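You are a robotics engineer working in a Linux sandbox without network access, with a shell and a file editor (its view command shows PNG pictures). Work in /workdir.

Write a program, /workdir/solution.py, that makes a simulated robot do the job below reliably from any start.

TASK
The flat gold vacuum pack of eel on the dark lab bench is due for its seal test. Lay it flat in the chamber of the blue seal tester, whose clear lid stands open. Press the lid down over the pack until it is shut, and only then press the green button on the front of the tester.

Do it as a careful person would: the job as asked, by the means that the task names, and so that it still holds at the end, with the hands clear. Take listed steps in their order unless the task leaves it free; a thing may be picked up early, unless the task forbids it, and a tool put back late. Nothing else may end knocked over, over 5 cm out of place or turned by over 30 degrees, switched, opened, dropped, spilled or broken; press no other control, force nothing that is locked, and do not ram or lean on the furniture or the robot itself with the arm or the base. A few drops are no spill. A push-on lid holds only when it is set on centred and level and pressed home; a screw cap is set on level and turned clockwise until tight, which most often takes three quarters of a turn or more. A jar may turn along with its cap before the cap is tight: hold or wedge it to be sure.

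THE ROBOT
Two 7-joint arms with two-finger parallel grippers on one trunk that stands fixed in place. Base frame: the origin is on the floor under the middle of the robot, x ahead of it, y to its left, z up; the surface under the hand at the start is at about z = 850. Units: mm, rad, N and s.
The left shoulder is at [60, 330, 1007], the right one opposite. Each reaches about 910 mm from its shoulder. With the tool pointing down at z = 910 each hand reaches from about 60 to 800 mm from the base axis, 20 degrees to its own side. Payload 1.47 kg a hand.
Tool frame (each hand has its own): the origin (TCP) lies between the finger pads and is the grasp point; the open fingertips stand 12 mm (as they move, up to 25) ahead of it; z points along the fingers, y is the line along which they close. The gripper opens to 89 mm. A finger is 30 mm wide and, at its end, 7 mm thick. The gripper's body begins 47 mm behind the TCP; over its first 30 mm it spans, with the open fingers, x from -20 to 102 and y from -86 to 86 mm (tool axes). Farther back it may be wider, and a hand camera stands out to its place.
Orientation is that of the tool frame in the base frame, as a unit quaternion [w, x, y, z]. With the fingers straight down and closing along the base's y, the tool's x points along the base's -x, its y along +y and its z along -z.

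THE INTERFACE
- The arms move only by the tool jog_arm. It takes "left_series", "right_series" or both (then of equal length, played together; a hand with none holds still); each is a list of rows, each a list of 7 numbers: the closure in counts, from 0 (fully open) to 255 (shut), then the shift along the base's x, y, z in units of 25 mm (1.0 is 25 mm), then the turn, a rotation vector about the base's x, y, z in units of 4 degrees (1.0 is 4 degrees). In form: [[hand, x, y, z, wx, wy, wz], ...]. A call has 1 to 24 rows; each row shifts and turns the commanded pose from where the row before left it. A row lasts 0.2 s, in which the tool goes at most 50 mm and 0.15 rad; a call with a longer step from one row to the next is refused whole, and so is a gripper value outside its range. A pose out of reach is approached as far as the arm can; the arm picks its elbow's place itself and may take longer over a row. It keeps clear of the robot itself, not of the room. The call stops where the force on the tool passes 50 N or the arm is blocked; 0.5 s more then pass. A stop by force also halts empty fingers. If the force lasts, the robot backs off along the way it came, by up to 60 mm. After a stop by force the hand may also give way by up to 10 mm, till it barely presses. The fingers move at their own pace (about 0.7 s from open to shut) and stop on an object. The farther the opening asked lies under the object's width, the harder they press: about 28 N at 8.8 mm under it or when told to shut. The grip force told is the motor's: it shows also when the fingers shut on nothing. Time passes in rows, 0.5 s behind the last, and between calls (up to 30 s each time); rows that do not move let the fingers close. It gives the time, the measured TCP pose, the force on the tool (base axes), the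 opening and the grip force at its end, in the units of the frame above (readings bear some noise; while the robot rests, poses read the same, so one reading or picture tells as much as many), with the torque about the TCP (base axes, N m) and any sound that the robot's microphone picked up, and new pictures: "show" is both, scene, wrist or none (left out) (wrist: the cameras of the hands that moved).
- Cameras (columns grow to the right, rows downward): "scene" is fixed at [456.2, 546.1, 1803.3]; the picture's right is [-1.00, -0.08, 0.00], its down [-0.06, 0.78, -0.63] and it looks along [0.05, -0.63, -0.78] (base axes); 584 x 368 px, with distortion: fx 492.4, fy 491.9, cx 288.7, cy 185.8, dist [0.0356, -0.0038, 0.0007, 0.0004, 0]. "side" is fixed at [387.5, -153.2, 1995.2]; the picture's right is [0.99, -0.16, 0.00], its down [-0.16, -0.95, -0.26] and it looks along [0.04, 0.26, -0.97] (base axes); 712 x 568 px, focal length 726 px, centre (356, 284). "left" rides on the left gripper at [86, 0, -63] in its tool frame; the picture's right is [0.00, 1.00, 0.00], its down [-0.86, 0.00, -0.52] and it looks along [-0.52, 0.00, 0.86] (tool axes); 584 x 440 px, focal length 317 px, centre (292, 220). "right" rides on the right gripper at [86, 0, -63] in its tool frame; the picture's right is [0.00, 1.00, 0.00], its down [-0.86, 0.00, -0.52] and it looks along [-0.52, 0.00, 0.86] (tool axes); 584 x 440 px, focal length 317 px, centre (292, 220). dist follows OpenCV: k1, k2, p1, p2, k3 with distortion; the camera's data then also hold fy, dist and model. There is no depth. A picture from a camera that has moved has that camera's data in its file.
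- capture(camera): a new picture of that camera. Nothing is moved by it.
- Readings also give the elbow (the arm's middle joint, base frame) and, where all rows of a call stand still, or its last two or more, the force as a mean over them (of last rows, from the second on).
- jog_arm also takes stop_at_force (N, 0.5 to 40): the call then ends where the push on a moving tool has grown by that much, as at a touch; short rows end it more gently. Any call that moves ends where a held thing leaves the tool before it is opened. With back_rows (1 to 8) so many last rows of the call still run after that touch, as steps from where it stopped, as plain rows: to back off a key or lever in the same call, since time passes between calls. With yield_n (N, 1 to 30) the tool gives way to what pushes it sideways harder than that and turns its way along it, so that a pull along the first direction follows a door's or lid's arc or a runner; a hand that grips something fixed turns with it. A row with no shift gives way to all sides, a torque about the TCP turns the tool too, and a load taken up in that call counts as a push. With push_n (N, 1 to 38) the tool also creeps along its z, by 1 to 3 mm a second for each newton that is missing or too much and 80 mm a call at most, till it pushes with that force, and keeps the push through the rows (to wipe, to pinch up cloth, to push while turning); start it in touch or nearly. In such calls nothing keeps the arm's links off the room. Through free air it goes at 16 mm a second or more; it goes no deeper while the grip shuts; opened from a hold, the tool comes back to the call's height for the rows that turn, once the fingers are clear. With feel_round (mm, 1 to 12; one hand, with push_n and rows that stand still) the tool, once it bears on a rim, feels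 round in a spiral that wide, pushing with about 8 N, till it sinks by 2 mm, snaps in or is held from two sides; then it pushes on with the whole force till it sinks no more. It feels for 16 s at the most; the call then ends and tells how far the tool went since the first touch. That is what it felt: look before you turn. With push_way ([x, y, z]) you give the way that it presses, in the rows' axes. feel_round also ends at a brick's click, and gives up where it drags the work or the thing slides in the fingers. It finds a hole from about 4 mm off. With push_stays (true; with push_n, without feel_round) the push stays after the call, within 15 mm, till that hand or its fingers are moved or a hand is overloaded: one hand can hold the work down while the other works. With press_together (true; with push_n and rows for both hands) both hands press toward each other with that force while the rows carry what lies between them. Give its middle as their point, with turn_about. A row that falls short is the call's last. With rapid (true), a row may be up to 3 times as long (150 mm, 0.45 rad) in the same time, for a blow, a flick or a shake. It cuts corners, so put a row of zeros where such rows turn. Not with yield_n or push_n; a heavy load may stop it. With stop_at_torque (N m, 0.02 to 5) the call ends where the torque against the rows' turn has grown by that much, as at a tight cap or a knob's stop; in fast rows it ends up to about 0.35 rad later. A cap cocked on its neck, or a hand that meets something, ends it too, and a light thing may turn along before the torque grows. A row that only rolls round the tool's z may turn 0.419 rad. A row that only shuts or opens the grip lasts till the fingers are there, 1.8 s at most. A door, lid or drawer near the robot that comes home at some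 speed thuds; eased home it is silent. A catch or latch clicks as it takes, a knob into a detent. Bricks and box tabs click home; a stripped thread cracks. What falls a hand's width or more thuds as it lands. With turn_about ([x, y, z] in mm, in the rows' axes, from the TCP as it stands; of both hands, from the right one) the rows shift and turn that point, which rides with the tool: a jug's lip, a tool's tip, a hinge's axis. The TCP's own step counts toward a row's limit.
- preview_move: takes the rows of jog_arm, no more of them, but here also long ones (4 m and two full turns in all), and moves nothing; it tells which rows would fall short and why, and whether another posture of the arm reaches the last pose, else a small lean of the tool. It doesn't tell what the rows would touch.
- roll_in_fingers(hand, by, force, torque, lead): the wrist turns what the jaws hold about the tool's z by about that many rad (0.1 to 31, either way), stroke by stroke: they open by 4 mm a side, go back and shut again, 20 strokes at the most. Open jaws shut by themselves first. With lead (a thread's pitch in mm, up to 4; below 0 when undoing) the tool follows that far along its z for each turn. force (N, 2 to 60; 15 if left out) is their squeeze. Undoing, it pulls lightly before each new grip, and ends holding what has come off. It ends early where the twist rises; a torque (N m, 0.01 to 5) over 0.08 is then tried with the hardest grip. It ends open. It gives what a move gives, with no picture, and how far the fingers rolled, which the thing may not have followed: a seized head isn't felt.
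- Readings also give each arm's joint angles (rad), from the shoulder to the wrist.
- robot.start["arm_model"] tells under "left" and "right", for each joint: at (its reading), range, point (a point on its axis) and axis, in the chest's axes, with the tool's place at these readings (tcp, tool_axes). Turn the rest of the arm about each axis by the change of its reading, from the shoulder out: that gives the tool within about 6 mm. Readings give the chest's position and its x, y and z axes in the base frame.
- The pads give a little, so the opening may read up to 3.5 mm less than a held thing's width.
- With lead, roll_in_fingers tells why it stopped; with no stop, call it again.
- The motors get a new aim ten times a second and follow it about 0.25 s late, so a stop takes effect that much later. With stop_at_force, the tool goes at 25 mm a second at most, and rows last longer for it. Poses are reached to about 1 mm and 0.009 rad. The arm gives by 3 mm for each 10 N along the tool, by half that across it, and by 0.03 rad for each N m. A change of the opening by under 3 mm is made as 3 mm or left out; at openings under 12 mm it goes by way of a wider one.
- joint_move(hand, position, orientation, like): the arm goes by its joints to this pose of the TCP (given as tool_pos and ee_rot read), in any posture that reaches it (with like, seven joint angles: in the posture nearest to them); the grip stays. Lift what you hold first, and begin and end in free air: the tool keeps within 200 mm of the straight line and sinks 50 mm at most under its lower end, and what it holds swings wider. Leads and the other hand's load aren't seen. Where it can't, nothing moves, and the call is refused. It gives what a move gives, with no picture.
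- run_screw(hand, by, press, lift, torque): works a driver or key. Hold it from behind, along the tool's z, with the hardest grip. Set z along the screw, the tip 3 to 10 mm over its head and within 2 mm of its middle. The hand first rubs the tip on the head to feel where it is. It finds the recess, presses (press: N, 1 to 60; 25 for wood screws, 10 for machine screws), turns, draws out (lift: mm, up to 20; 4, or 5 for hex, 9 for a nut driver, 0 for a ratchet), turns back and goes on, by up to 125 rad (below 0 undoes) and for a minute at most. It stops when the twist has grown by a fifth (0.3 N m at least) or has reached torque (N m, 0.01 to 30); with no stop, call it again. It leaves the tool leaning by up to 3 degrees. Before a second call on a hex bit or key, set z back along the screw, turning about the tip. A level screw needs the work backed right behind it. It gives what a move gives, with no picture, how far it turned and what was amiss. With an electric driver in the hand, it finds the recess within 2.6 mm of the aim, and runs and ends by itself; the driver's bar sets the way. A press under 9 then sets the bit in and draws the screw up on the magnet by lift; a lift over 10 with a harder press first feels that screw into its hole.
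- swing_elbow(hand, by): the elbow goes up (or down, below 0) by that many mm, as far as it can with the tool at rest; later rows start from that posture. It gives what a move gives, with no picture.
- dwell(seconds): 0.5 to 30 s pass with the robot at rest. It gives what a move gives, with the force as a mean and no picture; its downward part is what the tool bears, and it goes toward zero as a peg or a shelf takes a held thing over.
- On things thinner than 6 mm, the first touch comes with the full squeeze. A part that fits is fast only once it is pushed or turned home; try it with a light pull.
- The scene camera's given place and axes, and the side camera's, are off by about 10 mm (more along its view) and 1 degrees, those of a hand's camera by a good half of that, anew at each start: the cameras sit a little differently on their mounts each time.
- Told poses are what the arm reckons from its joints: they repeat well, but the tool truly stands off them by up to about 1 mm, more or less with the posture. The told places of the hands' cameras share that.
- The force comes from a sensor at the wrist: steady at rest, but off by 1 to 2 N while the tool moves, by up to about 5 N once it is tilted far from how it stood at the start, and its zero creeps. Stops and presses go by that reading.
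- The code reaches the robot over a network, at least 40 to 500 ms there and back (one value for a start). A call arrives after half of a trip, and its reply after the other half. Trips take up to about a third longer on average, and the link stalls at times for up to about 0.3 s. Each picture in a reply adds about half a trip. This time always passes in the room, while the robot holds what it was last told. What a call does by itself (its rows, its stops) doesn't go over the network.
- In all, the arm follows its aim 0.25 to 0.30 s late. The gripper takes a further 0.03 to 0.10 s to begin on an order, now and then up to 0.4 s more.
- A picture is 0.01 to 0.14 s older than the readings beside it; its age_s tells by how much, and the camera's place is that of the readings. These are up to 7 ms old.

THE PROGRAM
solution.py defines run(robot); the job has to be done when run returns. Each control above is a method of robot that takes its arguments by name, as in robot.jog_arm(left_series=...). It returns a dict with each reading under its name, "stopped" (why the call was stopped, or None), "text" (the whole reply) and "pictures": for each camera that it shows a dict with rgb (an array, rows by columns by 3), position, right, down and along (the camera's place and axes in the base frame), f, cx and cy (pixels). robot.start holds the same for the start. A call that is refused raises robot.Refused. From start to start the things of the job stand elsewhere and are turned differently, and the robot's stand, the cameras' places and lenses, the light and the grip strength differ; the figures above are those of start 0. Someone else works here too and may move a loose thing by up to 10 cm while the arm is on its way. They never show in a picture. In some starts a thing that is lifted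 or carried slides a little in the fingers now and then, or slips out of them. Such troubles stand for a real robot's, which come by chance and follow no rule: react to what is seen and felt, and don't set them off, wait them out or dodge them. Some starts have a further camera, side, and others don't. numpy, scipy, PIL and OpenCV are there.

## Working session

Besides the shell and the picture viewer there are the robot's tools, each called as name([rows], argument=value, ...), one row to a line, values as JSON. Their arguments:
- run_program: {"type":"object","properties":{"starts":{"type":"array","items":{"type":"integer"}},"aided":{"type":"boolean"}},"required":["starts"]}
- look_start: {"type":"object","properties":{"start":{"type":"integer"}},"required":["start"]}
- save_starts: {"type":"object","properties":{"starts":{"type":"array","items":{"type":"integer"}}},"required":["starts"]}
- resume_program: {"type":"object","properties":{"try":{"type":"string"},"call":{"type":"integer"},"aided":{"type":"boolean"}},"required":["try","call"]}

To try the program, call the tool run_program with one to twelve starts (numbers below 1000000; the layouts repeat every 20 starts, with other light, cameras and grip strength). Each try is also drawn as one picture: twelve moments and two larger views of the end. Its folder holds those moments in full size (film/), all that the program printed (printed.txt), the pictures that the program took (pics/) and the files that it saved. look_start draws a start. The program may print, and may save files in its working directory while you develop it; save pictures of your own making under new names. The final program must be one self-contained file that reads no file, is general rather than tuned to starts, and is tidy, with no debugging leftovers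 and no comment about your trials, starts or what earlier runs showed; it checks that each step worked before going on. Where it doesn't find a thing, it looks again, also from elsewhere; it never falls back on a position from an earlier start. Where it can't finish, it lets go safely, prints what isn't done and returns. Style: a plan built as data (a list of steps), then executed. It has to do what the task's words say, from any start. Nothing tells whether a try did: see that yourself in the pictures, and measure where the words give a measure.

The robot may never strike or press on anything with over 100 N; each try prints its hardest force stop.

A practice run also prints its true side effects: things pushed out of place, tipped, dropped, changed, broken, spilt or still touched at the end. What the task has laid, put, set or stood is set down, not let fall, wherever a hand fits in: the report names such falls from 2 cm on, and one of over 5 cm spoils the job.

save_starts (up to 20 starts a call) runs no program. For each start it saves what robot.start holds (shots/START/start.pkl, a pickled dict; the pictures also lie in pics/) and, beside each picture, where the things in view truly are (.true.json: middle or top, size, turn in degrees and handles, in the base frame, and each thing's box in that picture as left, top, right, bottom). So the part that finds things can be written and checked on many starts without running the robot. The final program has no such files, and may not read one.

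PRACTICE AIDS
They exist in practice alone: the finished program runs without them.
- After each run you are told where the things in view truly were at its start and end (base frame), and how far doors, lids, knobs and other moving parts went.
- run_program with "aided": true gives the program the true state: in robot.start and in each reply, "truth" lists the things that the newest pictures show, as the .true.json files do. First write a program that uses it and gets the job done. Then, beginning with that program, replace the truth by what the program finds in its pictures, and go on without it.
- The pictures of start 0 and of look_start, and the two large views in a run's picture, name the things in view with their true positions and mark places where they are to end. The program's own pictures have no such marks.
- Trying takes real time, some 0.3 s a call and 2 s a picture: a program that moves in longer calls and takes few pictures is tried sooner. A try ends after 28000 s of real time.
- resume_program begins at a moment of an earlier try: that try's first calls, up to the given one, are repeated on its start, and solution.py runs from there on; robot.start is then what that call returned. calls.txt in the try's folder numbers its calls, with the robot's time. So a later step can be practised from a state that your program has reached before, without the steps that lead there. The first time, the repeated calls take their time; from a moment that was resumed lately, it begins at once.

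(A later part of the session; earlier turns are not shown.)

```bash
cd /workdir && wc -l main.py && sed -n 1,420p main.py
```

```text
949 main.py
"""Lay the vacuum pack of eel in the seal tester, shut the lid, then press the test button.

Units are mm, rad and N. A "spot" is (x, y, yaw) in the base frame. The tester's spot is the
middle of its chamber, with x pointing to its back; the pack's has x pointing to the eel's tail.
"""
from collections import Counter, namedtuple
from contextlib import suppress
from copy import copy
from itertools import product

import cv2
import numpy as np
from scipy.ndimage import map_coordinates
from scipy.optimize import least_squares
from scipy.spatial.transform import Rotation

# ---------------------------------------------------------------- the shapes of things

BENCH_Z = 850.0

# The tester, in its own frame.
FLOOR_Z = BENCH_Z + 122
RIM_Z = BENCH_Z + 172
LID_TOP_Z = BENCH_Z + 190
CHAMBER_HALF = np.array([100.0, 180.0])
FRONT_X = -150.0
FREE_STRIP = 130.0                      # how far before the tester the pack's middle may be slid
HINGE = np.array([125.0, 0.0, LID_TOP_Z])
HANDLE = np.array([-278.6, 0.0, -9.2])  # the handle's bar from the hinge, with the lid shut
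HANDLE_THICKNESS = 11.5
HANDLE_GAP, HANDLE_DEPTH = 27.0, 9.0    # the opening that goes round it, and its place ahead of the TCP
LID_OPEN = np.radians(96)
BUTTON = np.array([-155.0, -140.0, BENCH_Z + 75])
BUTTON_FACE = np.array([-162.0, -140.0, BENCH_Z + 75])
SWITCH = np.array([-159.0, 150.0, BENCH_Z + 63])
OBSTACLES = np.array([
    [[-150, -222, 0], [170, 222, 122]],      # body
    [[-122, -202, 0], [-100, 202, 172]],     # chamber walls
    [[100, -202, 0], [170, 202, 195]],
    [[-122, -202, 0], [122, -180, 172]],
    [[-122, 180, 0], [122, 202, 172]],
    [[107, -202, 170], [160, 202, 480]],     # open lid
    [[-163, -156, 59], [-150, -124, 91]],    # test button
    [[-177, 126, 38], [-150, 174, 88]],      # power switch
    [[-900, -700, 0], [300, -620, 900]],     # the wall at the bench's end
], float) + [0, 0, BENCH_Z]

# The pack, in its own frame. Only the head half of the eel has sides steep enough to pinch.
PACK_HALF = np.array([150.0, 52.0])
PACK_THICKNESS = 16.0
FLANGE_THICKNESS = 2.5
EEL_HALF_WIDTH = np.array([[-141, 25], [-100, 31], [-55, 34], [0, 31], [20, 29], [50, 20], [105, 6]], float)
EEL_GRIP_WIDTH = 72.5
LABEL_ENDS, LABEL_HEIGHT = (-129.5, -69.0), 14.5
GRIP_STATIONS = (-45.0, -35.0, -58.0, -70.0)
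PRESS_STATIONS = (-45.0, -60.0, -25.0, 0.0)

# The hand, in the tool frame.
OPEN = 88.7
SLIDE_GAP = 60.0                             # the opening with which the fingertips press on the eel
HAND_BOXES = np.array([
    [[-15, -58, -33], [15, 58, 0]],          # fingers
    [[-18, -75, -50], [18, 75, -33]],        # knuckles
    [[-20, -86, -90], [40, 86, -47]],
    [[-42, -55, -250], [45, 55, -77]],       # body and wrist
    [[40, -22, -100], [104, 22, -45]],       # camera
], float)
WRIST_BACK, WRIST_ASIDE = 247.0, 76.0        # the wrist's centre from the TCP
WRIST_REACH = 635.0                          # from the shoulder, with the elbow still bent
WRIST_WIND = np.radians(150)                 # how far the tool may head away from the arm
MIDDLE_JOINTS = (-0.4, 0.0, 1.8, 0.0, 1.8)   # joints 2 to 6 with the elbow straight above the arm's line

DOWN = np.diag([1.0, -1.0, -1.0])
UP = np.array([0.0, 0.0, 1.0])
TRAVEL_Z = RIM_Z + 45


class Failed(Exception):
    """A step did not work."""


# ---------------------------------------------------------------- geometry

def unit(v):
    return np.asarray(v, float) / np.linalg.norm(v, axis=-1, keepdims=True)


def wrap(angle):
    return (angle + np.pi) % (2 * np.pi) - np.pi


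def spin(rotation_vector):
    return Rotation.from_rotvec(rotation_vector).as_matrix()


def turn_z(angle):
    return spin([0, 0, angle])


def to_base(spot, local, z=0.0):
    return np.asarray(local, float) @ turn_z(spot[2]).T + [spot[0], spot[1], z]


def to_local(spot, points):
    return (np.asarray(points, float) - [spot[0], spot[1], 0]) @ turn_z(spot[2])


def at_z(point, z):
    return np.array([point[0], point[1], z])


def tool(heading, swing=(0, 0, 0)):
    """Fingers down and camera toward `heading`, then swung about a level axis."""
    return spin(swing) @ turn_z(heading) @ DOWN


def pitched(heading, pitch):
    """Camera toward `heading`, and the fingers swung that way from straight down."""
    return tool(heading, turn_z(heading) @ [0, -pitch, 0])


def heading_and_swing(R):
    axis = np.cross(-UP, R[:, 2])
    size = np.linalg.norm(axis)
    swing = axis / max(size, 1e-9) * np.arctan2(size, -R[2, 2])
    upright = spin(swing).T @ R
    return np.arctan2(upright[1, 0], upright[0, 0]), swing


def fingertip_reach(gap):
    """How far the fingertips stand ahead of the TCP at this opening."""
    return np.interp(gap, [0, 30, 60, 72, OPEN], [24.5, 24.0, 21.0, 18.3, 12.7])


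def box_surface(low, high, spacing=14.0):
    grid = np.array(list(product(*(np.linspace(a, b, int((b - a) / spacing) + 2) for a, b in zip(low, high)))))
    return grid[((grid == low) | (grid == high)).any(1)]


def pack_outline():
    """Points round the pack's edge, and the direction of the edge at each."""
    corners = np.array([[1, 1, 0], [1, -1, 0], [-1, -1, 0], [-1, 1, 0]]) * np.append(PACK_HALF, 0)
    points, ways = [], []
    for a, b in zip(corners, np.roll(corners, -1, 0)):
        count = int(np.linalg.norm(b - a) / 6)
        points += list(np.linspace(a, b, count + 2)[1:-1])
        ways += [unit(b - a)] * count
    return np.array(points), np.array(ways)


def finger_outline():
    """Points on the open fingers' outline as the hand camera sees it, and their directions."""
    edges = [((15, 50, 12), (15, 47.4, 12), 6), ((9, 44.4, 12.5), (-9, 44.4, 12.5), 10),
             ((-15, 44.4, 6.5), (-15, 44.4, -17.5), 14), ((15, 51.5, 0.5), (15, 51.5, 9.5), 8)]
    points, ways = [], []
    for side, (a, b, count) in product((1, -1), edges):
        a, b = np.multiply(a, [1, side, 1]), np.multiply(b, [1, side, 1])
        points += list(np.linspace(a, b, count))
        ways += [side * unit(b - a)] * count
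    return np.array(points), np.array(ways)


HAND_POINTS = np.vstack([box_surface(*box) for box in HAND_BOXES])
PACK_EDGE, PACK_EDGE_WAYS = pack_outline()
FINGER_EDGE, FINGER_EDGE_WAYS = finger_outline()


def clearance(tester, points):
    """The least distance from any of the points to the tester, with its lid open, or to the wall."""
    local = to_local(tester, points)[:, None]
    apart = np.maximum(np.maximum(OBSTACLES[:, 0] - local, local - OBSTACLES[:, 1]), 0)
    return np.sqrt((apart ** 2).sum(-1).min())


def pack_clearance(tester, spot, z):
    return clearance(tester, to_base(spot, PACK_EDGE, z + 25))


def hand_clearance(tester, p, R, rises=(0, 20, 45, 80, 130)):
    """The hand's least distance from the tester on its way straight down to this pose."""
    return min(clearance(tester, HAND_POINTS @ R.T + p + rise * UP) for rise in rises)


def surface_z(tester, points):
    on_tester = (np.abs(to_local(tester, points)[..., :2]) < [-FRONT_X, OBSTACLES[0, 1, 1]]).all(-1)
    return np.where(on_tester, FLOOR_Z, BENCH_Z)


# ---------------------------------------------------------------- seeing

class View:
    """A picture with its camera; `mount` corrects the told place (3 shifts, 3 turns)."""

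    def __init__(self, picture, mount=np.zeros(6)):
        axes = np.array([picture["right"], picture["down"], picture["along"]], float).T
        self.rgb = picture["rgb"]
        self.position = picture["position"] + axes @ mount[:3]
        self.axes = axes @ spin(mount[3:])
        self.focal = np.array([picture["f"], picture.get("fy", picture["f"])], float)
        self.centre = np.array([picture["cx"], picture["cy"]], float) - 0.5
        self.radial = picture.get("dist", (0.0, 0.0))[:2]

    def carried(self, p, R, to_p, to_R):
        """The same picture as if the hand that took it at p, R stood at to_p, to_R."""
        view = copy(self)
        view.position, view.axes = to_p + to_R @ R.T @ (self.position - p), to_R @ R.T @ self.axes
        return view

    def stretch(self, xy):
        r2 = np.minimum((xy ** 2).sum(-1, keepdims=True), 2.0)
        return 1 + self.radial[0] * r2 + self.radial[1] * r2 ** 2

    def project(self, points):
        seen = (points - self.position) @ self.axes
        xy = seen[..., :2] / np.maximum(seen[..., 2:], 1e-3)
        return xy * self.stretch(xy) * self.focal + self.centre

    def point_at(self, pixel, z):
        xy = (pixel - self.centre) / self.focal
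        ray = self.axes @ np.append(xy / self.stretch(xy), 1)
        return self.position + ray * (z - self.position[2]) / ray[2]

    def pixels_per_mm(self, point):
        return self.focal[0] / max((point - self.position) @ self.axes[:, 2], 30.0)

    def shows(self, pixels):
        return ((pixels >= 4) & (pixels < np.array(self.rgb.shape[1::-1]) - 4)).all(-1)

    def edge_normals(self, points, ways):
        along = unit(self.project(points + ways) - self.project(points) + 1e-9)
        return np.stack([-along[:, 1], along[:, 0]], -1)

    def smooth(self):
        return cv2.GaussianBlur(self.rgb.astype(np.float32), (0, 0), 1.0)

    def tints(self):
        """Red over green and green over blue, both as shares of the brightness."""
        r, g, b = cv2.split(self.smooth())
        return (r - g) / (r + g + b + 20), (g - b) / (r + g + b + 20)


def sample(image, pixels):
    return map_coordinates(image, [pixels[..., 1], pixels[..., 0]], order=1, mode="nearest")


def ramp(values, low, high):
    return np.clip((values - low) / (high - low), 0, 1)


def steepest_rise(image, pixels, normals, reach):
    """Where the image rises most steeply along each normal, and by how much."""
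    steps = np.arange(-reach, reach + 0.01, 0.25)
    lines = pixels[:, None] + steps[:, None] * normals[:, None]
    rise = sample(image, lines + normals[:, None]) - sample(image, lines - normals[:, None])
    return pixels + steps[rise.argmax(1), None] * normals, rise.max(1)


def fit_mount(picture, p, R):
    """A hand camera's mounting error from the open fingers' outline, and the share that fits."""
    points, told = FINGER_EDGE @ R.T + p, View(picture)
    normals = told.edge_normals(points, FINGER_EDGE_WAYS @ R.T)
    light = told.smooth() @ np.float32([0.0, 0.3, 0.7])
    level = np.log(light + 10)
    shifts = np.array(list(product(np.arange(-16.0, 17), np.arange(-16.0, 17), np.arange(-24.0, 25, 2))))
    pixels = told.project(points - (shifts @ told.axes.T)[:, None])
    contrast = np.clip(sample(level, pixels + 3 * normals) - sample(level, pixels - 3 * normals), -0.4, 0.4)
    mount = np.append(shifts[contrast.mean(1).argmax()], np.zeros(3))
    spread = np.array([4, 4, 8, 0.007, 0.007, 0.007])

    def misses(trial):
        return ((View(picture, trial).project(points) - found) * normals).sum(1)

    for reach in (5, 2.5):
        found, rise = steepest_rise(light, View(picture, mount).project(points), normals, reach)
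        mount = least_squares(lambda trial: np.append(misses(trial)[rise > 4], trial / spread), mount,
                              loss="soft_l1", f_scale=0.7, x_scale=spread).x
    return mount, np.mean((rise > 4) & (np.abs(misses(mount)) < 1.5))


def pack_template(yaw, grid):
    """Weights for the brown and the gold of a top view: eel within flange within neither."""
    s, t = np.moveaxis(np.stack(np.meshgrid(grid, grid, indexing="ij"), -1) @ turn_z(yaw)[:2, :2], -1, 0)
    body = np.interp(s, *EEL_HALF_WIDTH.T, left=-9, right=-9)
    beyond = np.maximum(np.abs(s) - PACK_HALF[0], np.abs(t) - PACK_HALF[1])
    label, clip = (s < -64) & (np.abs(t) < 28), np.abs(s - 128) < 7
    eel = (np.abs(t) < body - 3) & ~label
    flange = (beyond < 0) & (np.abs(t) > body + 3) & ~label & ~clip
    around = (beyond > 0) & (beyond < 12)
    eel, flange, around = (part / part.sum() for part in (eel, flange, around))
    return np.dstack([eel - flange - around / 2, flange - eel - around / 2]).astype(np.float32) / 2


def match_pack(view, tester, cell=4.0, half=44):
    """The spot on the bench or in the chamber that looks most like the pack, and its score."""
    red, green = view.tints()
    brown = ramp(red - green, 0.0, 0.05) * ramp(green, -0.025, 0.0) * ramp(red, 0.03, 0.08)
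    gold = ramp(green, 0.04, 0.10) * ramp(green - red, -0.01, 0.04)
    xs, ys = np.arange(0, 1000, cell), np.arange(-760, 760, cell)
    ground = np.stack(np.meshgrid(xs, ys, [0.0], indexing="ij"), -1)[:, :, 0]
    ground[..., 2] = surface_z(tester, ground) + PACK_THICKNESS / 2
    pixels = np.clip(view.project(ground), -9, 9999).astype(np.float32)
    top = cv2.remap(np.dstack([brown, gold]), pixels[..., 0], pixels[..., 1], cv2.INTER_LINEAR)
    matches = []
    for yaw in np.radians(np.arange(0, 360, 5)):
        template = pack_template(yaw, np.arange(-half, half + 1) * cell)
        _, score, _, (j, i) = cv2.minMaxLoc(cv2.matchTemplate(top, template, cv2.TM_CCORR))
        matches.append((score, xs[i + half], ys[j + half], yaw))
    score, *spot = max(matches)
    return np.array(spot), score


def fit_sides(view, rough, z):
    """The spot whose long edges fit the picture best, and the share of them that fits."""
    sides = PACK_EDGE_WAYS[:, 0] != 0
    yellow = view.smooth() @ np.float32([0.5, 0.5, -1])
    scale = view.pixels_per_mm(at_z(rough, z))
    spot, spread = rough, np.array([20, 20, 0.2])

    def project(trial):
        return view.project(to_base(trial, PACK_EDGE[sides], z + 1.5))

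    def misses(trial):
        return ((project(trial) - found) * normals).sum(1) / scale

    for reach in (12, 5, 2.5):
        pixels = project(spot)
        normals = view.edge_normals(to_base(spot, PACK_EDGE[sides], z + 1.5), PACK_EDGE_WAYS[sides] @ turn_z(spot[2]).T)
        found, rise = steepest_rise(yellow, pixels, normals, max(2.0, reach * scale))
        clear = view.shows(pixels) & (rise > 6)
        spot = least_squares(lambda trial: np.append(misses(trial)[clear], (trial - rough) / spread), spot,
                             loss="cauchy", f_scale=max(1.0, reach / 4), x_scale=spread).x
    return spot, (clear & (np.abs(misses(spot)) < 2.5)).sum() / max(view.shows(pixels).sum(), 40)


def fit_label(view, spot, z):
    """The spot, shifted along the pack so that the white label's ends fit the picture, if they do."""
    white = view.smooth()[..., 2]
    shifts, across = np.meshgrid(np.arange(-45, 45.1, 0.5), np.linspace(-19, 11, 9), indexing="ij")
    width = max(1.5, 1.5 / view.pixels_per_mm(at_z(spot, z)))
    contrast = 0
    for end, inward in zip(LABEL_ENDS, (width, -width)):
        inside, outside = (view.project(to_base(spot, np.stack([end + shifts + step, across, 0 * across], -1), z + LABEL_HEIGHT))
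                           for step in (inward, -inward))
        contrast += np.median((sample(white, inside) - sample(white, outside)) * view.shows(outside), axis=1)
    if contrast.max() < 25:
        return None
    return np.append(to_base(spot, [shifts[contrast.argmax(), 0], 0, 0])[:2], spot[2])


Sighting = namedtuple("Sighting", "spot z score flat")


def track_pack(view, near, z, score=1.0):
    """The pack near a known spot; `flat` tells whether its edges and label fit a pack lying flat."""
    spot, share = fit_sides(view, near, z)
    labelled = fit_label(view, spot, z)
    return Sighting(spot if labelled is None else labelled, z, score, labelled is not None and share > 0.6)


def see_pack(view, tester):
    """The pack wherever the picture shows it."""
    rough, score = match_pack(view, tester)
    return track_pack(view, rough, float(surface_z(tester, at_z(rough, 0))), score)


def patches(view, mask, z, smallest, largest):
    """The places, taken to be at height z, of the mask's patches whose size in mm is in range."""
    mask = cv2.morphologyEx(mask.astype(np.uint8), cv2.MORPH_CLOSE, np.ones((3, 3), np.uint8))
    _, _, stats, centres = cv2.connectedComponentsWithStats(mask)
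    places = [(view.point_at(centre, z), area) for centre, area in zip(centres[1:], stats[1:, 4]) if area >= 10]
    return [place for place, area in places if smallest < np.sqrt(area) / view.pixels_per_mm(place) < largest]


def green_buttons(view):
    red, green = view.tints()
    return patches(view, (red < -0.10) & (green > 0.05), BUTTON[2], 9, 32)


def red_switches(view):
    red, green = view.tints()
    return patches(view, (red > 0.28) & (green < 0.12), SWITCH[2], 16, 45)


def see_tester(views, tolerance):
    """The spot where a green button and a red switch lie as on the tester, before a blue top."""
    span = (SWITCH - BUTTON)[:2]
    top = np.array(list(product((-135, -60, 0, 60), np.linspace(-190, 190, 9), [FLOOR_Z])))
    blues = [view.tints()[1] for view in views]
    buttons = [place for view in views for place in green_buttons(view)]
    switches = [place for view in views for place in red_switches(view)]
    best, best_score = None, 0.0
    for button, switch in product(buttons, switches):
        seen = (switch - button)[:2]
        yaw = wrap(np.arctan2(seen[1], seen[0]) - np.arctan2(span[1], span[0]))
        misfit = abs(np.linalg.norm(seen) - np.linalg.norm(span))
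        if misfit > tolerance or abs(yaw) > 0.6:
            continue
        spot = np.append((button + switch - turn_z(yaw) @ (BUTTON + SWITCH))[:2] / 2, yaw)
        pixels = [view.project(to_base(spot, top)) for view in views]
        tints = np.concatenate([sample(blue, at)[view.shows(at)] for view, blue, at in zip(views, blues, pixels)])
        score = (tints < -0.06).sum() / max(len(tints), 10) - 0.4 - 0.2 * misfit / tolerance
        if score > best_score:
            best, best_score = spot, score
    return best


def read_display(view, tester):
    """The lit lettering of the tester's display, seen square on."""
    z, y = np.meshgrid(np.arange(98, 52, -1.0) + BENCH_Z, np.arange(66, -66, -1.0), indexing="ij")
    pixels = view.project(to_base(tester, np.stack([np.full_like(y, FRONT_X - 2), y, z], -1)))
    return sample(view.smooth().max(2), pixels).astype(np.float32)


# ---------------------------------------------------------------- moving

class Arm:
    """One arm: its commanded pose, its last readings and its camera."""

    def __init__(self, robot, hand):
        model = robot.start["arm_model"][hand]
```

```bash
cd /workdir && sed -n 420,900p main.py
```

```text
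        model = robot.start["arm_model"][hand]
        chest = np.array(robot.start["chest axes"], float).T
        self.robot, self.hand, self.reply = robot, hand, robot.start
        self.shoulder = chest @ model["point"][1] + robot.start["chest position"]
        self.side = np.sign(self.shoulder[1])
        self.parking = self.shoulder + [140, 0, 250]
        self.roll_sense = np.sign(model["axis"][0][2])
        self.gap = OPEN
        self.p, self.R = self.measured()
        self.mount, self.mount_fit = np.zeros(6), 0.0

    def read(self, name):
        return np.array(self.reply[f"{self.hand}_{name}"], float)

    def measured(self):
        return self.read("tool_pos"), Rotation.from_quat(np.roll(self.read("ee_rot"), -1)).as_matrix()

    def holds(self, width, slack):
        return abs(self.read("finger_gap") - width) < slack and self.read("gripper_force") > 6

    def view(self, picture):
        """The picture as a View; with open fingers it also serves to calibrate the camera."""
        if self.mount_fit < 0.95 and self.read("finger_gap") > OPEN - 1:
            mount, fit = fit_mount(picture, *self.measured())
            if fit > max(self.mount_fit, 0.4):
                self.mount, self.mount_fit = mount, fit
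        return View(picture, self.mount)

    def look(self):
        return self.view(self.robot.capture(camera=self.hand)["pictures"][self.hand])

    def bearing(self, p):
        return np.arctan2(p[1] - self.shoulder[1], p[0] - self.shoulder[0])

    def winding(self, p, R):
        return wrap(heading_and_swing(R)[0] - self.bearing(p))

    def stretch(self, p, R):
        """The distance from shoulder to wrist that this pose needs."""
        offset = p - WRIST_BACK * R[:, 2] - self.shoulder
        along = offset @ R[:, 2]
        return np.hypot(along, np.linalg.norm(offset - along * R[:, 2]) - WRIST_ASIDE)

    def leaned(self, p, R):
        """R, with the fingers leaned outward as little as brings p within reach."""
        axis = np.cross(-UP, turn_z(self.bearing(p))[:, 0])
        options = [spin(axis * lean) @ R for lean in np.arange(0, 0.6, 0.02)]
        return next((option for option in options if self.stretch(p, option) < WRIST_REACH), options[-1])

    def follow(self, poses, **options):
        """Run through the poses, a row each; tell whether the last one was reached unstopped."""
        for first in range(0, len(poses), 24):
            rows = []
            for p, R in poses[first:first + 24]:
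                turn = Rotation.from_matrix(R @ self.R.T).as_rotvec(degrees=True)
                rows.append([float(v) for v in (255 * (1 - self.gap / OPEN), *(p - self.p) / 25, *turn / 4)])
                self.p, self.R = p, R
            self.reply = self.robot.jog_arm(**{f"{self.hand}_series": rows}, **options)
            if self.reply["stopped"] or np.linalg.norm(self.read("tool_pos") - self.p) > 20:
                self.p, self.R = self.measured()
                return False
        return True

    def route(self, p, R, step, turn):
        """A straight way to the pose, turning the way round that keeps the wrist within its range."""
        (start, swing_from), (end, swing_to) = heading_and_swing(self.R), heading_and_swing(R)
        wound = self.bearing(self.p) - self.roll_sense * self.read("joint angles")[6]
        start = wound + wrap(start - wound)
        change = wrap(end - start)
        if abs(change) > 0.1:
            change = self.bearing(p) + self.winding(p, R) - start
        angle = abs(change) + np.linalg.norm(swing_to - swing_from)
        count = int(max(np.linalg.norm(p - self.p) / step, angle / turn)) + 1
        return [(self.p + (p - self.p) * k, tool(start + change * k, swing_from + (swing_to - swing_from) * k))
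                for k in np.arange(1, count + 1) / count]

    def move(self, p, R=None, step=40.0, turn=0.14):
        if not self.follow(self.route(p, self.R if R is None else R, step, turn)):
            raise Failed(f"the {self.hand} arm did not get through ({self.reply['stopped'] or 'out of reach'})")

    def feel(self, p, force, step=3.0, R=None):
        """Creep toward p; tell whether something pushed back with this force on the way."""
        return not self.follow(self.route(p, self.R if R is None else R, step, 0.05), stop_at_force=force)

    def grip(self, gap):
        self.gap = gap
        self.follow([(self.p, self.R)] * 2)

    def rise(self, z=TRAVEL_Z, step=40.0):
        if self.p[2] < z - 5:
            p = at_z(self.p, z)
            self.move(p, self.leaned(p, self.R), step)

    def travel(self, p, R):
        """Go up clear of the chamber's rim and over to p, leaning where the reach needs it."""
        self.rise()
        self.move(p, self.leaned(p, R))

    def swing_to(self, p, R):
        """Go by the joints to a pose in free air, without the elbow swinging out as the wrist turns."""
        like = [self.roll_sense * self.bearing(p), *MIDDLE_JOINTS, -self.roll_sense * self.winding(p, R)]
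        self.reply = self.robot.joint_move(hand=self.hand, position=p.tolist(), like=[float(q) for q in like],
                                           orientation=np.roll(Rotation.from_matrix(R).as_quat(), 1).tolist())
        self.p, self.R = self.measured()

    def parked(self):
        return np.linalg.norm(self.parking - self.p) < 5

    def park(self):
        """Draw back high by the shoulder, into a posture that leaves each joint room both ways."""
        if self.parked():
            return
        p, R = self.parking, tool(self.side * np.pi / 2)
        self.rise(RIM_Z + 130)
        self.follow(self.route(p, R, 40.0, 0.14))
        with suppress(self.robot.Refused):
            self.swing_to(p, R)


# ---------------------------------------------------------------- choosing how to take the pack

Hold = namedtuple("Hold", "arm station twist height")  # along the pack, heading against it, TCP over its base

PINCH_HEIGHT = FLANGE_THICKNESS + fingertip_reach(OPEN)
PRESS_HEIGHT = PACK_THICKNESS + fingertip_reach(SLIDE_GAP)


def hold_pose(hold, spot, z):
    """The hand's pose for this hold on a pack that lies at the spot, on a surface at height z."""
    return to_base(spot, [hold.station, 0, hold.height], z), tool(spot[2] + hold.twist)


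def usable(hold, spot, z, tester, margin):
    p, R = hold_pose(hold, spot, z)
    return (abs(hold.arm.winding(p, R)) < WRIST_WIND - margin / 100
            and hold.arm.stretch(p + 50 * UP, R) < WRIST_REACH + 10 - 2 * margin
            and hand_clearance(tester, p, R) > margin)


def pinch_for(arm, spot, z, tester, margin):
    """A pinch across the eel that the arm reaches with room to spare, camera over the head if it can."""
    holds = [Hold(arm, station, twist, PINCH_HEIGHT) for station, twist in product(GRIP_STATIONS, (np.pi, 0.0))]
    return next((hold for hold in holds if usable(hold, spot, z, tester, margin)), None)


def slide_for(arms, picker, spot, z, tester):
    """A fingertip press on the eel, and the shortest slide, straight if it can be, that lets the picker pinch."""
    twists = [side * np.pi / 2 + skew for skew in (0, 0.25, -0.25, 0.5, -0.5) for side in (1, -1)]
    holds = [Hold(arm, station, twist, PRESS_HEIGHT) for arm, station, twist in product(arms, PRESS_STATIONS, twists)]
    holds = [hold for hold in holds if usable(hold, spot, z, tester, 7)]
    nearest = min(to_local(tester, at_z(spot, 0))[0], FRONT_X - FREE_STRIP)
    room = min(pack_clearance(tester, spot, z), 6.0) - 0.5
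    ways = np.radians(np.arange(0, 360, 20)) if holds else []
    for turn, distance, way in product((0, 0.3, -0.3), np.arange(20, 300, 15), ways):
        shift = np.array([distance * np.cos(way), distance * np.sin(way), turn])
        path = [spot + shift * k for k in np.linspace(1, 0, 6, endpoint=False)]
        if (to_local(tester, at_z(path[0], 0))[0] < nearest
                or any(pack_clearance(tester, on, z) < room for on in path)
                or not pinch_for(picker, path[0], z, tester, 12)):
            continue
        for hold in holds:
            if all(usable(hold, on, z, tester, 5) for on in path):
                return hold, shift
    raise Failed("there is no way to get a hold on the pack where it lies")


# ---------------------------------------------------------------- the job

class Job:
    def __init__(self, robot):
        self.robot = robot
        self.arms = [Arm(robot, "left"), Arm(robot, "right")]
        self.hand_views = [arm.view(robot.start["pictures"][arm.hand]) for arm in self.arms]
        self.room_cameras = [name for name in robot.start["pictures"] if name not in ("left", "right")]
        self.room_views = [View(robot.start["pictures"][name]) for name in self.room_cameras]
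        self.tester = self.pack = self.hold = None

    @property
    def arm(self):
        """The arm nearer to the tester; it does all but slide a far pack closer."""
        return self.arms[0]

    def make_way_for(self, arm):
        for other in self.arms:
            if other is not arm:
                other.park()

    def fresh_views(self):
        """New pictures: from the room's cameras, then from a hand at several places over the bench."""
        for name in self.room_cameras:
            yield View(self.robot.capture(camera=name)["pictures"][name])
        for x, y, heading in ((400, 200, -2.7), (400, 0, -2.7), (360, -170, -2.7), (470, 330, -1.6), (470, 0, -1.6)):
            side = self.arm.side
            self.arm.travel(np.array([x, y * side, RIM_Z + 140]), tool(heading * side))
            yield self.arm.look()

    # -- finding things

    def find_tester(self):
        rough = see_tester(self.hand_views, 25)
        if rough is None:
            rough = see_tester(self.hand_views + self.room_views, 35)
        if rough is not None:
            self.arms.sort(key=lambda arm: np.linalg.norm(arm.shoulder[:2] - rough[:2]))
        for arm in self.arms:
            arm.park()
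        views = self.fresh_views()
        while True:
            if rough is not None:
                self.arm.travel(to_base(rough, [FRONT_X - 40, 5, RIM_Z + 70]), tool(rough[2] - 2.85 * self.arm.side))
                self.hand_views.append(self.arm.look())
                self.tester = see_tester(self.hand_views[-1:], 10)
                if self.tester is not None:
                    return
            view = next(views, None)
            if view is None:
                self.hand_views = []
                raise Failed("the tester is nowhere to be seen")
            rough = see_tester([view], 35)

    def find_pack(self):
        """Take the best of the pictures not yet used, or else look about."""
        hand_views, room_views = self.hand_views, self.room_views
        self.hand_views, self.room_views = [], []
        for views in (hand_views, room_views):
            self.pack = max((see_pack(view, self.tester) for view in views), key=lambda s: s.score, default=None)
            if self.pack and self.pack.score > 0.55:
                return
        for view in self.fresh_views():
            self.pack = see_pack(view, self.tester)
            if self.pack.score > 0.5:
                return
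        raise Failed("the pack is nowhere to be seen")

    def survey_pack(self):
        """Look straight down on the pack, following it if it is not where it was thought to be."""
        arm = self.arm
        self.make_way_for(arm)
        arm.gap = OPEN
        for _ in range(4):
            before = self.pack.spot
            heading = arm.bearing(before)
            arm.travel(to_base(np.append(before[:2], heading), [-75, 0, self.pack.z + 290]), pitched(heading, 0.5))
            self.pack = see_pack(arm.look(), self.tester)
            if self.pack.score < 0.2:
                break
            if self.pack.score > 0.45 and np.linalg.norm(self.pack.spot[:2] - before[:2]) < 50:
                return
        raise Failed("the pack is not where it was")

    def close_in(self, hold):
        """Go to just over the hold and look; tell whether the pack still lies there."""
        arm, pack = hold.arm, self.pack
        p, R = hold_pose(hold, pack.spot, pack.z)
        self.make_way_for(arm)
        arm.gap = OPEN
        over = at_z(p, max(TRAVEL_Z, p[2] + 100))
        if arm is not self.arm:
            arm.park()
            arm.swing_to(over + 40 * UP, arm.leaned(over + 40 * UP, R))
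        arm.travel(over, R)
        arm.move(p + 50 * UP, R)
        now = track_pack(arm.look(), pack.spot, pack.z)
        if now.flat:
            self.pack = now
        return now.flat

    # -- moving the pack

    def get_over_pack(self):
        """End just over the pack, ready to pinch; slide it out first if it lies too tight or too far."""
        self.survey_pack()
        for margin in np.linspace(7, 11, 8):
            hold, shift = pinch_for(self.arm, self.pack.spot, self.pack.z, self.tester, margin), None
            if hold is None:
                hold, shift = slide_for(self.arms, self.arm, self.pack.spot, self.pack.z, self.tester)
            if not self.close_in(hold):
                self.survey_pack()
            elif usable(hold, self.pack.spot, self.pack.z, self.tester, 3):
                if shift is None:
                    self.hold = hold
                    return
                self.slide_pack(hold, shift)
                self.survey_pack()
        raise Failed("the pack does not stay where the hand can take it")

    def slide_pack(self, hold, shift):
        arm, pack = hold.arm, self.pack
        p, R = hold_pose(hold, pack.spot, pack.z)
        arm.gap = SLIDE_GAP
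        arm.move(p + 15 * UP, R, step=10)
        if arm.feel(p - 8 * UP, 3):
            arm.move(arm.p - 3 * UP)
            pressing = hold._replace(height=arm.p[2] - pack.z)
            arm.move(*hold_pose(pressing, pack.spot + shift, pack.z), step=8, turn=0.05)
            self.pack = pack._replace(spot=pack.spot + shift)
        arm.move(arm.p + 20 * UP)

    def pick_pack(self):
        arm, pack = self.arm, self.pack
        p, R = hold_pose(self.hold, pack.spot, pack.z)
        arm.move(p + 22 * UP, R, step=15)
        if not arm.feel(p - 8 * UP, 3.5) or abs(arm.p[2] - p[2]) > 4:
            raise Failed("the fingertips did not land on the pack's flange")
        arm.move(arm.p + (fingertip_reach(EEL_GRIP_WIDTH) - fingertip_reach(OPEN) - 0.5) * UP)
        arm.grip(EEL_GRIP_WIDTH - 14)
        self.check_grip("the fingers did not close on the eel")
        self.hold = self.hold._replace(height=arm.read("tool_pos")[2] - pack.z)
        arm.move(arm.p + 12 * UP, step=4)
        self.check_grip("the pack slipped out as it was lifted")

    def check_grip(self, complaint):
        if not self.arm.holds(EEL_GRIP_WIDTH, 7):
            raise Failed(complaint)

    def carry(self, over, R):
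        """Carry the pack to above this point, all of it higher than the chamber's rim."""
        arm, hold = self.arm, self.hold
        edge = (PACK_EDGE - [hold.station, 0, hold.height]) @ tool(hold.twist)
        p = at_z(over, RIM_Z + 22 + hold.height)
        p[2] = RIM_Z + 22 - (edge @ arm.leaned(p + 20 * UP, R).T)[:, 2].min()
        arm.move(p, arm.leaned(p, R), step=25, turn=0.11)
        self.check_grip("the pack slipped out on the way")

    def laying_pose(self):
        """The pose that lays the pack along the middle of the chamber with the least turning and stretching."""
        arm, options = self.arm, []
        for yaw, nearer in product((np.pi / 2, -np.pi / 2), np.arange(4, 21, 4)):
            spot = np.append(to_base(self.tester, [-nearer, 0, 0])[:2], self.tester[2] + yaw)
            p, R = hold_pose(self.hold, spot, FLOOR_Z)
            turning = abs(arm.winding(p, R) - arm.winding(arm.p, arm.R))
            too_far = max(arm.stretch(p, R) - WRIST_REACH + 5, 0)
            options.append((turning + nearer / 8 + too_far / 10, p, R))
        return min(options, key=lambda option: option[0])[1:]

    def bring_pack(self):
        """Lift the pack clear of the tester's front and take it in over the front wall."""
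        arm, pack = self.arm, self.pack
        if pack.z == FLOOR_Z:
            return
        shifts = [np.array([length * np.cos(way), length * np.sin(way), 0])
                  for length, way in product((0, 10, 20, 30, 45), np.radians(np.arange(0, 360, 30)))]
        edge = to_base(pack.spot, PACK_EDGE, BUTTON[2])
        away = max(shifts, key=lambda s: min(clearance(self.tester, edge + s), 14) - np.linalg.norm(s) / 100)
        if away.any():
            arm.move(arm.p + away, step=10)
        self.carry(arm.p, arm.R)
        p, R = self.laying_pose()
        self.carry(to_base(self.tester, [FRONT_X - 90, to_local(self.tester, p)[1], 0]), R)
        self.carry(p, R)

    def check_hold(self):
        """Look at the pack in the fingers, and take account of how it has slid there."""
        arm, hold = self.arm, self.hold
        view = arm.look().carried(*arm.measured(), *hold_pose(hold, np.zeros(3), 0))
        held = track_pack(view, np.zeros(3), 0)
        if held.flat:
            self.hold = hold._replace(station=hold.station - held.spot[0], twist=hold.twist - held.spot[2])

    def lay_pack(self):
        arm = self.arm
        self.check_hold()
        p, R = self.laying_pose()
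        over = at_z(p, arm.p[2])
        arm.move(over, arm.leaned(over, R), step=10, turn=0.05)
        low = at_z(p, min(p[2] + 22, arm.p[2]))
        touched = arm.feel(low, 5, step=5, R=arm.leaned(low, R)) or arm.feel(p - 6 * UP, 5, R=R)
        self.check_grip("the pack slipped out over the chamber")
        if not touched or arm.p[2] > p[2] + 14:
            raise Failed("the pack did not come down on the chamber's floor")
        arm.grip(OPEN)
        arm.move(arm.p + 25 * UP, arm.leaned(arm.p + 25 * UP, R), step=10)

    def check_pack(self):
        self.pack = self.pack._replace(spot=self.tester, z=FLOOR_Z)
        self.survey_pack()
        edge = to_local(self.tester, to_base(self.pack.spot, PACK_EDGE))[:, :2]
        if not self.pack.flat or (np.abs(edge) > CHAMBER_HALF + 4).any():
            raise Failed("the pack does not lie flat in the chamber")

    # -- the lid and the button

    def handle_pose(self, angle):
        """The pose with the handle's bar between the fingertips: level at the open lid, down at the shut one."""
        bar = to_base(self.tester, HINGE + spin([0, angle, 0]) @ HANDLE + [0, 12 * self.arm.side, 0])
        R = turn_z(self.tester[2]) @ tool(-self.arm.side * np.pi / 2, [0, -angle / LID_OPEN * np.pi / 2, 0])
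        return bar - HANDLE_DEPTH * R[:, 2], R

    def take_handle(self):
        arm = self.arm
        p, R = self.handle_pose(LID_OPEN)
        arm.gap = HANDLE_GAP
        arm.travel(to_base(self.tester, [FRONT_X, 40 * arm.side, RIM_Z + 200]), tool(heading_and_swing(R)[0]))
        arm.move(p - 120 * R[:, 2], R)
        arm.move(p - 40 * R[:, 2])
        if arm.feel(p, 8, step=5):
            raise Failed("the fingers met the lid beside its handle")
        arm.grip(2.0)
        if not arm.holds(HANDLE_THICKNESS, 4):
            raise Failed("the fingers did not close on the handle")

    def lower_lid(self):
        """Take the handle round the hinge, giving way to whatever force lies across its arc."""
        arm, give = self.arm, np.zeros(3)
        for angles in np.array_split(np.linspace(LID_OPEN, 0.06, 33)[1:], 8):
            poses = [self.handle_pose(angle) for angle in angles]
            if not arm.follow([(p + give, R) for p, R in poses]) or arm.read("gripper_force") < 6:
                raise Failed("the lid did not follow the hand")
            across = arm.read("contact_force") @ arm.R * [1, 1, 0]
            give += arm.R @ (across - np.clip(across, -5, 5)) * 0.2
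        arm.feel(arm.p - 28 * UP, 8, step=2)
        arm.grip(HANDLE_GAP)
        arm.move(arm.p + 60 * UP, step=15)

    def press_lid(self):
        """Press on the lid's front edge; the height of a light touch afterwards tells whether it is shut."""
        arm = self.arm
        shut = to_base(self.tester, [-108, 12 * arm.side, LID_TOP_Z + fingertip_reach(0)])

        def lid_gap():
            arm.move(shut + 20 * UP)
            return arm.p[2] - shut[2] if arm.feel(shut - 8 * UP, 3, step=2) else -np.inf

        arm.gap = 0.0
        arm.travel(shut + 40 * UP, self.handle_pose(0)[1])
        if lid_gap() < -4:
            raise Failed("the lid is not down")
        for force in (15, 35):
            arm.feel(shut - 18 * UP, force, step=1.5)
            if abs(lid_gap()) < 3:
                arm.move(shut + 40 * UP)
                return
        raise Failed("the lid does not stay shut")

    def press_button(self):
        arm, tester = self.arm, self.tester
        R = pitched(tester[2], np.pi / 3)
        ahead = turn_z(tester[2])[:, 0]
        tip = R @ [14, 0, fingertip_reach(0)]
        watch = to_base(tester, [FRONT_X - 100, -100, BUTTON[2] + 60])
        arm.gap = 0.0
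        arm.travel(to_base(tester, [FRONT_X - 80, -100, RIM_Z + 90]), tool(tester[2]))
        arm.move(watch, R)
        view = arm.look()
        before = read_display(view, tester)
        expected = to_base(tester, BUTTON)
        seen = min(green_buttons(view), key=lambda place: np.linalg.norm(place - expected), default=None)
        if seen is None or np.linalg.norm(seen - expected) > 20:
            raise Failed("the green button is not where it belongs")
        face = to_base(tester, BUTTON_FACE + [0, to_local(tester, seen)[1] - BUTTON[1], 0]) - tip
        arm.move(face - 20 * ahead, step=20)
        clicked = False
        for force in (8, 20, 35):
            arm.feel(face + 25 * ahead, force, step=2)
            clicked = "click" in str(arm.reply.get("heard"))
            if clicked:
                break
        arm.move(face - 25 * ahead, step=15)
        arm.move(watch, step=20)
        after = read_display(arm.look(), tester)
        changed = cv2.matchTemplate(before, after[4:-4, 4:-4], cv2.TM_CCOEFF_NORMED).max() < 0.85
        if not (clicked or changed):
            raise Failed("the tester did not answer the button")

    def clear_hands(self):
        self.arm.gap = OPEN
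        self.arm.park()

    # -- when a step fails

    def set_pack_down(self):
        """Put a pack that is still in the fingers down on the bench."""
        arm = self.arm
        if not arm.holds(EEL_GRIP_WIDTH, 7):
            return
        if arm.p[2] > FLOOR_Z:
            self.carry(arm.p, tool(heading_and_swing(arm.R)[0]))
            p, R = self.laying_pose()
            self.carry(to_base(self.tester, [FRONT_X - 110, to_local(self.tester, p)[1], 0]), R)
        arm.feel(at_z(arm.p, BENCH_Z + 10), 5, step=5)
```

```bash
cd /workdir && sed -n 900,1500p main.py
```

```text
    def let_go(self):
        """Set down what is held, loosen the fingers, back out along them and park."""
        with suppress(Failed, self.robot.Refused):
            self.set_pack_down()
        for arm in self.arms:
            with suppress(Failed, self.robot.Refused):
                if not arm.parked():
                    arm.grip(min(OPEN, arm.read("finger_gap") + 16))
                    arm.follow(arm.route(arm.p - 50 * arm.R[:, 2], arm.R, 15.0, 0.1))
                    arm.gap = OPEN
                    arm.park()


Step = namedtuple("Step", "name action retry_from")

PLAN = [
    Step("find the tester", Job.find_tester, "find the tester"),
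    Step("find the pack", Job.find_pack, "find the pack"),
    Step("get over the pack", Job.get_over_pack, "find the pack"),
    Step("pick the pack up", Job.pick_pack, "find the pack"),
    Step("bring the pack over the chamber", Job.bring_pack, "find the pack"),
    Step("lay the pack in the chamber", Job.lay_pack, "find the pack"),
    Step("check that the pack lies flat", Job.check_pack, "find the pack"),
    Step("take the lid's handle", Job.take_handle, "take the lid's handle"),
    Step("lower the lid", Job.lower_lid, "press the lid shut"),
    Step("press the lid shut", Job.press_lid, "take the lid's handle"),
    Step("press the green button", Job.press_button, "press the green button"),
    Step("clear the hands", Job.clear_hands, "clear the hands"),
]
MOST_FAILURES = 5


def run(robot):
    job, names = Job(robot), [step.name for step in PLAN]
    failures, index = Counter(), 0
    while index < len(PLAN):
        step = PLAN[index]
        try:
            step.action(job)
            print(f"done: {step.name}")
            index += 1
        except (Failed, robot.Refused) as trouble:
            print(f"could not {step.name}: {trouble}")
            failures[step.name] += 1
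            job.let_go()
            index = names.index(step.retry_from)
            if failures[step.name] >= MOST_FAILURES:
                print("NOT DONE: " + "; ".join(names[index:]))
                return
```

```bash
cd /workdir && cat dev.py && cat summ.py && cat slips.py && ls runs | tail -30
```

```text
import sys; sys.path.insert(0,'/workdir')
import numpy as np, importlib, main, time
importlib.reload(main)
np.set_printoptions(precision=1,suppress=True,linewidth=200)
TR={}
import builtins
def print(*a):
    with open('log.txt','a') as f: builtins.print(*a,file=f)
def both(*a):
    print(*a)
    if not str(a[0]).startswith('done'): builtins.print(*a)
main.print=both
class Spy:
    def __init__(s,r): s.r=r; s.start=r.start; s.Refused=r.Refused; s.note(r.start); s.n=0
    def note(s,o):
        for t in o.get('truth',[]): TR[t['name']]=t
    def __getattr__(s,n):
        f=getattr(s.r,n)
        def g(**k):
            o=f(**k); s.note(o); s.n+=1
            if n=='jog_arm':
                h='left' if 'left_series' in k else 'right'
                print('  #%d %s n%d%s t%.0f'%(s.n,h[0],len(k[h+'_series']),' f%g'%k['stop_at_force'] if 'stop_at_force' in k else '',o['time']),np.array(o[h+'_tool_pos']),'F',np.array(o[h+'_contact_force']),'g',o[h+'_finger_gap'],o[h+'_gripper_force'],'q',np.array(o[h+'_joint angles']),'e',np.round(o[h+'_elbow']).astype(int),o.get('heard') or '',('TOUCH' if 'as much as was asked' in o['stopped'] else 'STOP '+o['stopped']) if o['stopped'] else '')
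            elif n!='capture':
                h=k.get('hand','left'); print('  #%d %s %s t%.0f'%(s.n,n,h[0],o['time']),np.array(o[h+'_tool_pos']),'q',np.array(o[h+'_joint angles']),'e',np.round(o[h+'_elbow']).astype(int),o['stopped'] or '')
            return o
        return g
def wrapf(name,show):
    f=getattr(main,name)
    def g(*a,**k):
        t=time.process_time(); o=f(*a,**k); print('  >',name,show(o),'cpu%.1f'%(time.process_time()-t)); return o
    setattr(main,name,g)
def sp(o):
    e=TR.get('vacuum-packed eel'); d=''
    if o.z==0: return 'IN HAND %s %.1f flat %s'%(o.spot[:2],np.degrees(o.spot[2]),o.flat)+(' true %s yaw %s tilt %s'%(e['centre'],e['yaw'],e['tilt']) if e else '')
    if e: d='err %s'%np.r_[o.spot[:2]-e['centre'][:2],(np.degrees(o.spot[2])-e['yaw']+180)%360-180]+' true %s tilt %s'%(e['centre'],e['tilt'])
    return '%s %.0f z%.0f score %.2f flat %.2f %s'%(o.spot[:2],np.degrees(o.spot[2]),o.z,o.score,o.flat,d)
wrapf('track_pack',sp)
wrapf('fit_sides',lambda o:round(float(o[1]),2))
wrapf('see_tester',lambda o:None if o is None else (o[:2],round(float(np.degrees(o[2])),2)))
wrapf('fit_mount',lambda o:(o[0][:3],np.degrees(o[0][3:]),round(float(o[1]),2)))
wrapf('slide_for',lambda o:(o[0].arm.hand,o[0].station,o[0].twist,o[1]))
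_follow=main.Arm.follow
def follow(self,poses,**k):
    ok=_follow(self,poses,**k)
    p,R=self.measured(); e=np.degrees(main.Rotation.from_matrix(R@poses[-1][1].T).magnitude())
    if ok and e>1.2: print('     ! rot err %.1f deg'%e)
    return ok
main.Arm.follow=follow
import os,json,pickle,cv2
from copy import copy
_tp=main.track_pack; NN=[0]
def tp(view,near,z,*a):
    o=_tp(view,near,z,*a)
    v=copy(view); v.rgb=cv2.imencode('.png',view.rgb)[1]
    pickle.dump(dict(view=v.__dict__,near=near,z=z,out=tuple(o),truth=TR.get('vacuum-packed eel'),chamber=TR.get('seal tester chamber')),open('tp_%02d.pkl'%NN[0],'wb')); NN[0]+=1
    return o
main.track_pack=tp
def hook(cfg):
    """practice only: let the pack go once on the way, to exercise the recovery"""
    _carry=main.Job.carry; st={'n':0,'done':False}
    def carry(self,over,R):
        st['n']+=1
        if not st['done'] and st['n']==cfg['leg']:
            st['done']=True; arm=self.arm
            if 'x' in cfg:
                o=np.array(over,float); o[0]=self.tester[0]+cfg['x']; _carry(self,o,R)
            else:
                r=arm.route(main.at_z(over,arm.p[2]),R,25,0.11); arm.follow(r[:max(1,int(len(r)*cfg['k']))])
            arm.grip(main.OPEN); self.robot.dwell(seconds=1.5); arm.look()
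            both('DROP',cfg,TR.get('vacuum-packed eel'))
            if cfg.get('end'): arm.park(); raise SystemExit
            raise main.Failed('dropped on purpose')
        return _carry(self,over,R)
    main.Job.carry=carry
def run(robot):
    n=os.getcwd().split('start')[-1]
    cfg=json.load(open('/workdir/hook.json')).get(n)
    if cfg: hook(cfg)
    try: main.run(Spy(robot))
    except SystemExit: pass
import sys,re,glob,numpy as np,cv2
ims=[]
for d in sorted(sum((glob.glob(a) for a in sys.argv[1:]),[]),key=lambda d:(d.split('_')[0],int(d.split('start')[1]))):
    try: L=open(glob.glob(d+'/**/log.txt',recursive=True)[0]).read().splitlines()
    except Exception: L=[]
    print('==',d)
    sec='';q=[];F={}
    steps=[]
    for l in L:
        m=re.search(r' l n.* q \[(.*?)\]',l)
        if m: q.append([float(v) for v in m.group(1).split()])
        m=re.search(r'F \[(.*?)\]',l)
        if m: steps.append(np.linalg.norm([float(v) for v in m.group(1).split()]))
        if l.startswith('done'): F[l[6:]]=max(steps+[0]); steps=[]
        if 'see_tester' in l: ts=l
        if re.search('could not|NOT DONE|STOP|thud|rot err|IN HAND|slide_for',l): print('  ',l[:170])
        elif 'track_pack' in l:
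            print('   tp',re.sub(r'\s+',' ',l.split('track_pack')[1].split('true')[0]))
    if q:
        q=np.array(q); print('  ',ts.strip(),'qmax',np.abs(q).max(0),'lidF %.1f'%F.get('lower the lid',0))
    p=sorted(glob.glob(d+'/pics/*left.png'))[-1]
    im=cv2.imread(p)[60:260]; im=cv2.resize(im,None,fx=.6,fy=.6); cv2.putText(im,d[5:],(3,14),0,.5,(255,0,255),1); ims.append(im)
while len(ims)%4: ims.append(ims[0]*0)
cv2.imwrite('v/t.png',np.vstack([np.hstack(ims[i:i+4]) for i in range(0,len(ims),4)]))
import glob,re,sys
for f in sorted(sum((glob.glob(a+'/log.txt') for a in sys.argv[1:]),[])):
    L=open(f).read().splitlines(); t0=None; leg=0
    for i,l in enumerate(L):
        m=re.search(r' l n(\d+).*? t(\d+) \[(.*?)\]',l)
        if 'see_tester' in l and 'array' in l: T=[float(v) for v in re.search(r'\[(.*?)\]',l).group(1).split(',')]
        if m: last=m
        if l.startswith('done: pick'): t0=int(last.group(2)); leg=0; p0=last.group(3)
        elif m: leg+=1
        if 'could not' in l and re.search('slipped|left the tool',l):
            p=[float(v) for v in last.group(3).split()]
            print(f.split('/')[1],'leg',leg,'t',int(last.group(2))-t0 if t0 else None,'x %.0f y %.0f z %.0f'%(p[0]-T[0],p[1]-T[1],p[2]),re.findall('row \d+',l),'of',last.group(1))
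017_start29
017_start30
017_start31
018_start22
019_start22
020_start22
021_start22
021_start30
021_start43
021_start44
021_start45
021_start46
021_start47
021_start49
021_start52
021_start53
021_start55
021_start56
022_start32
022_start33
022_start34
022_start35
022_start36
022_start37
022_start38
022_start39
022_start40
022_start42
022_start55
022_start62
```

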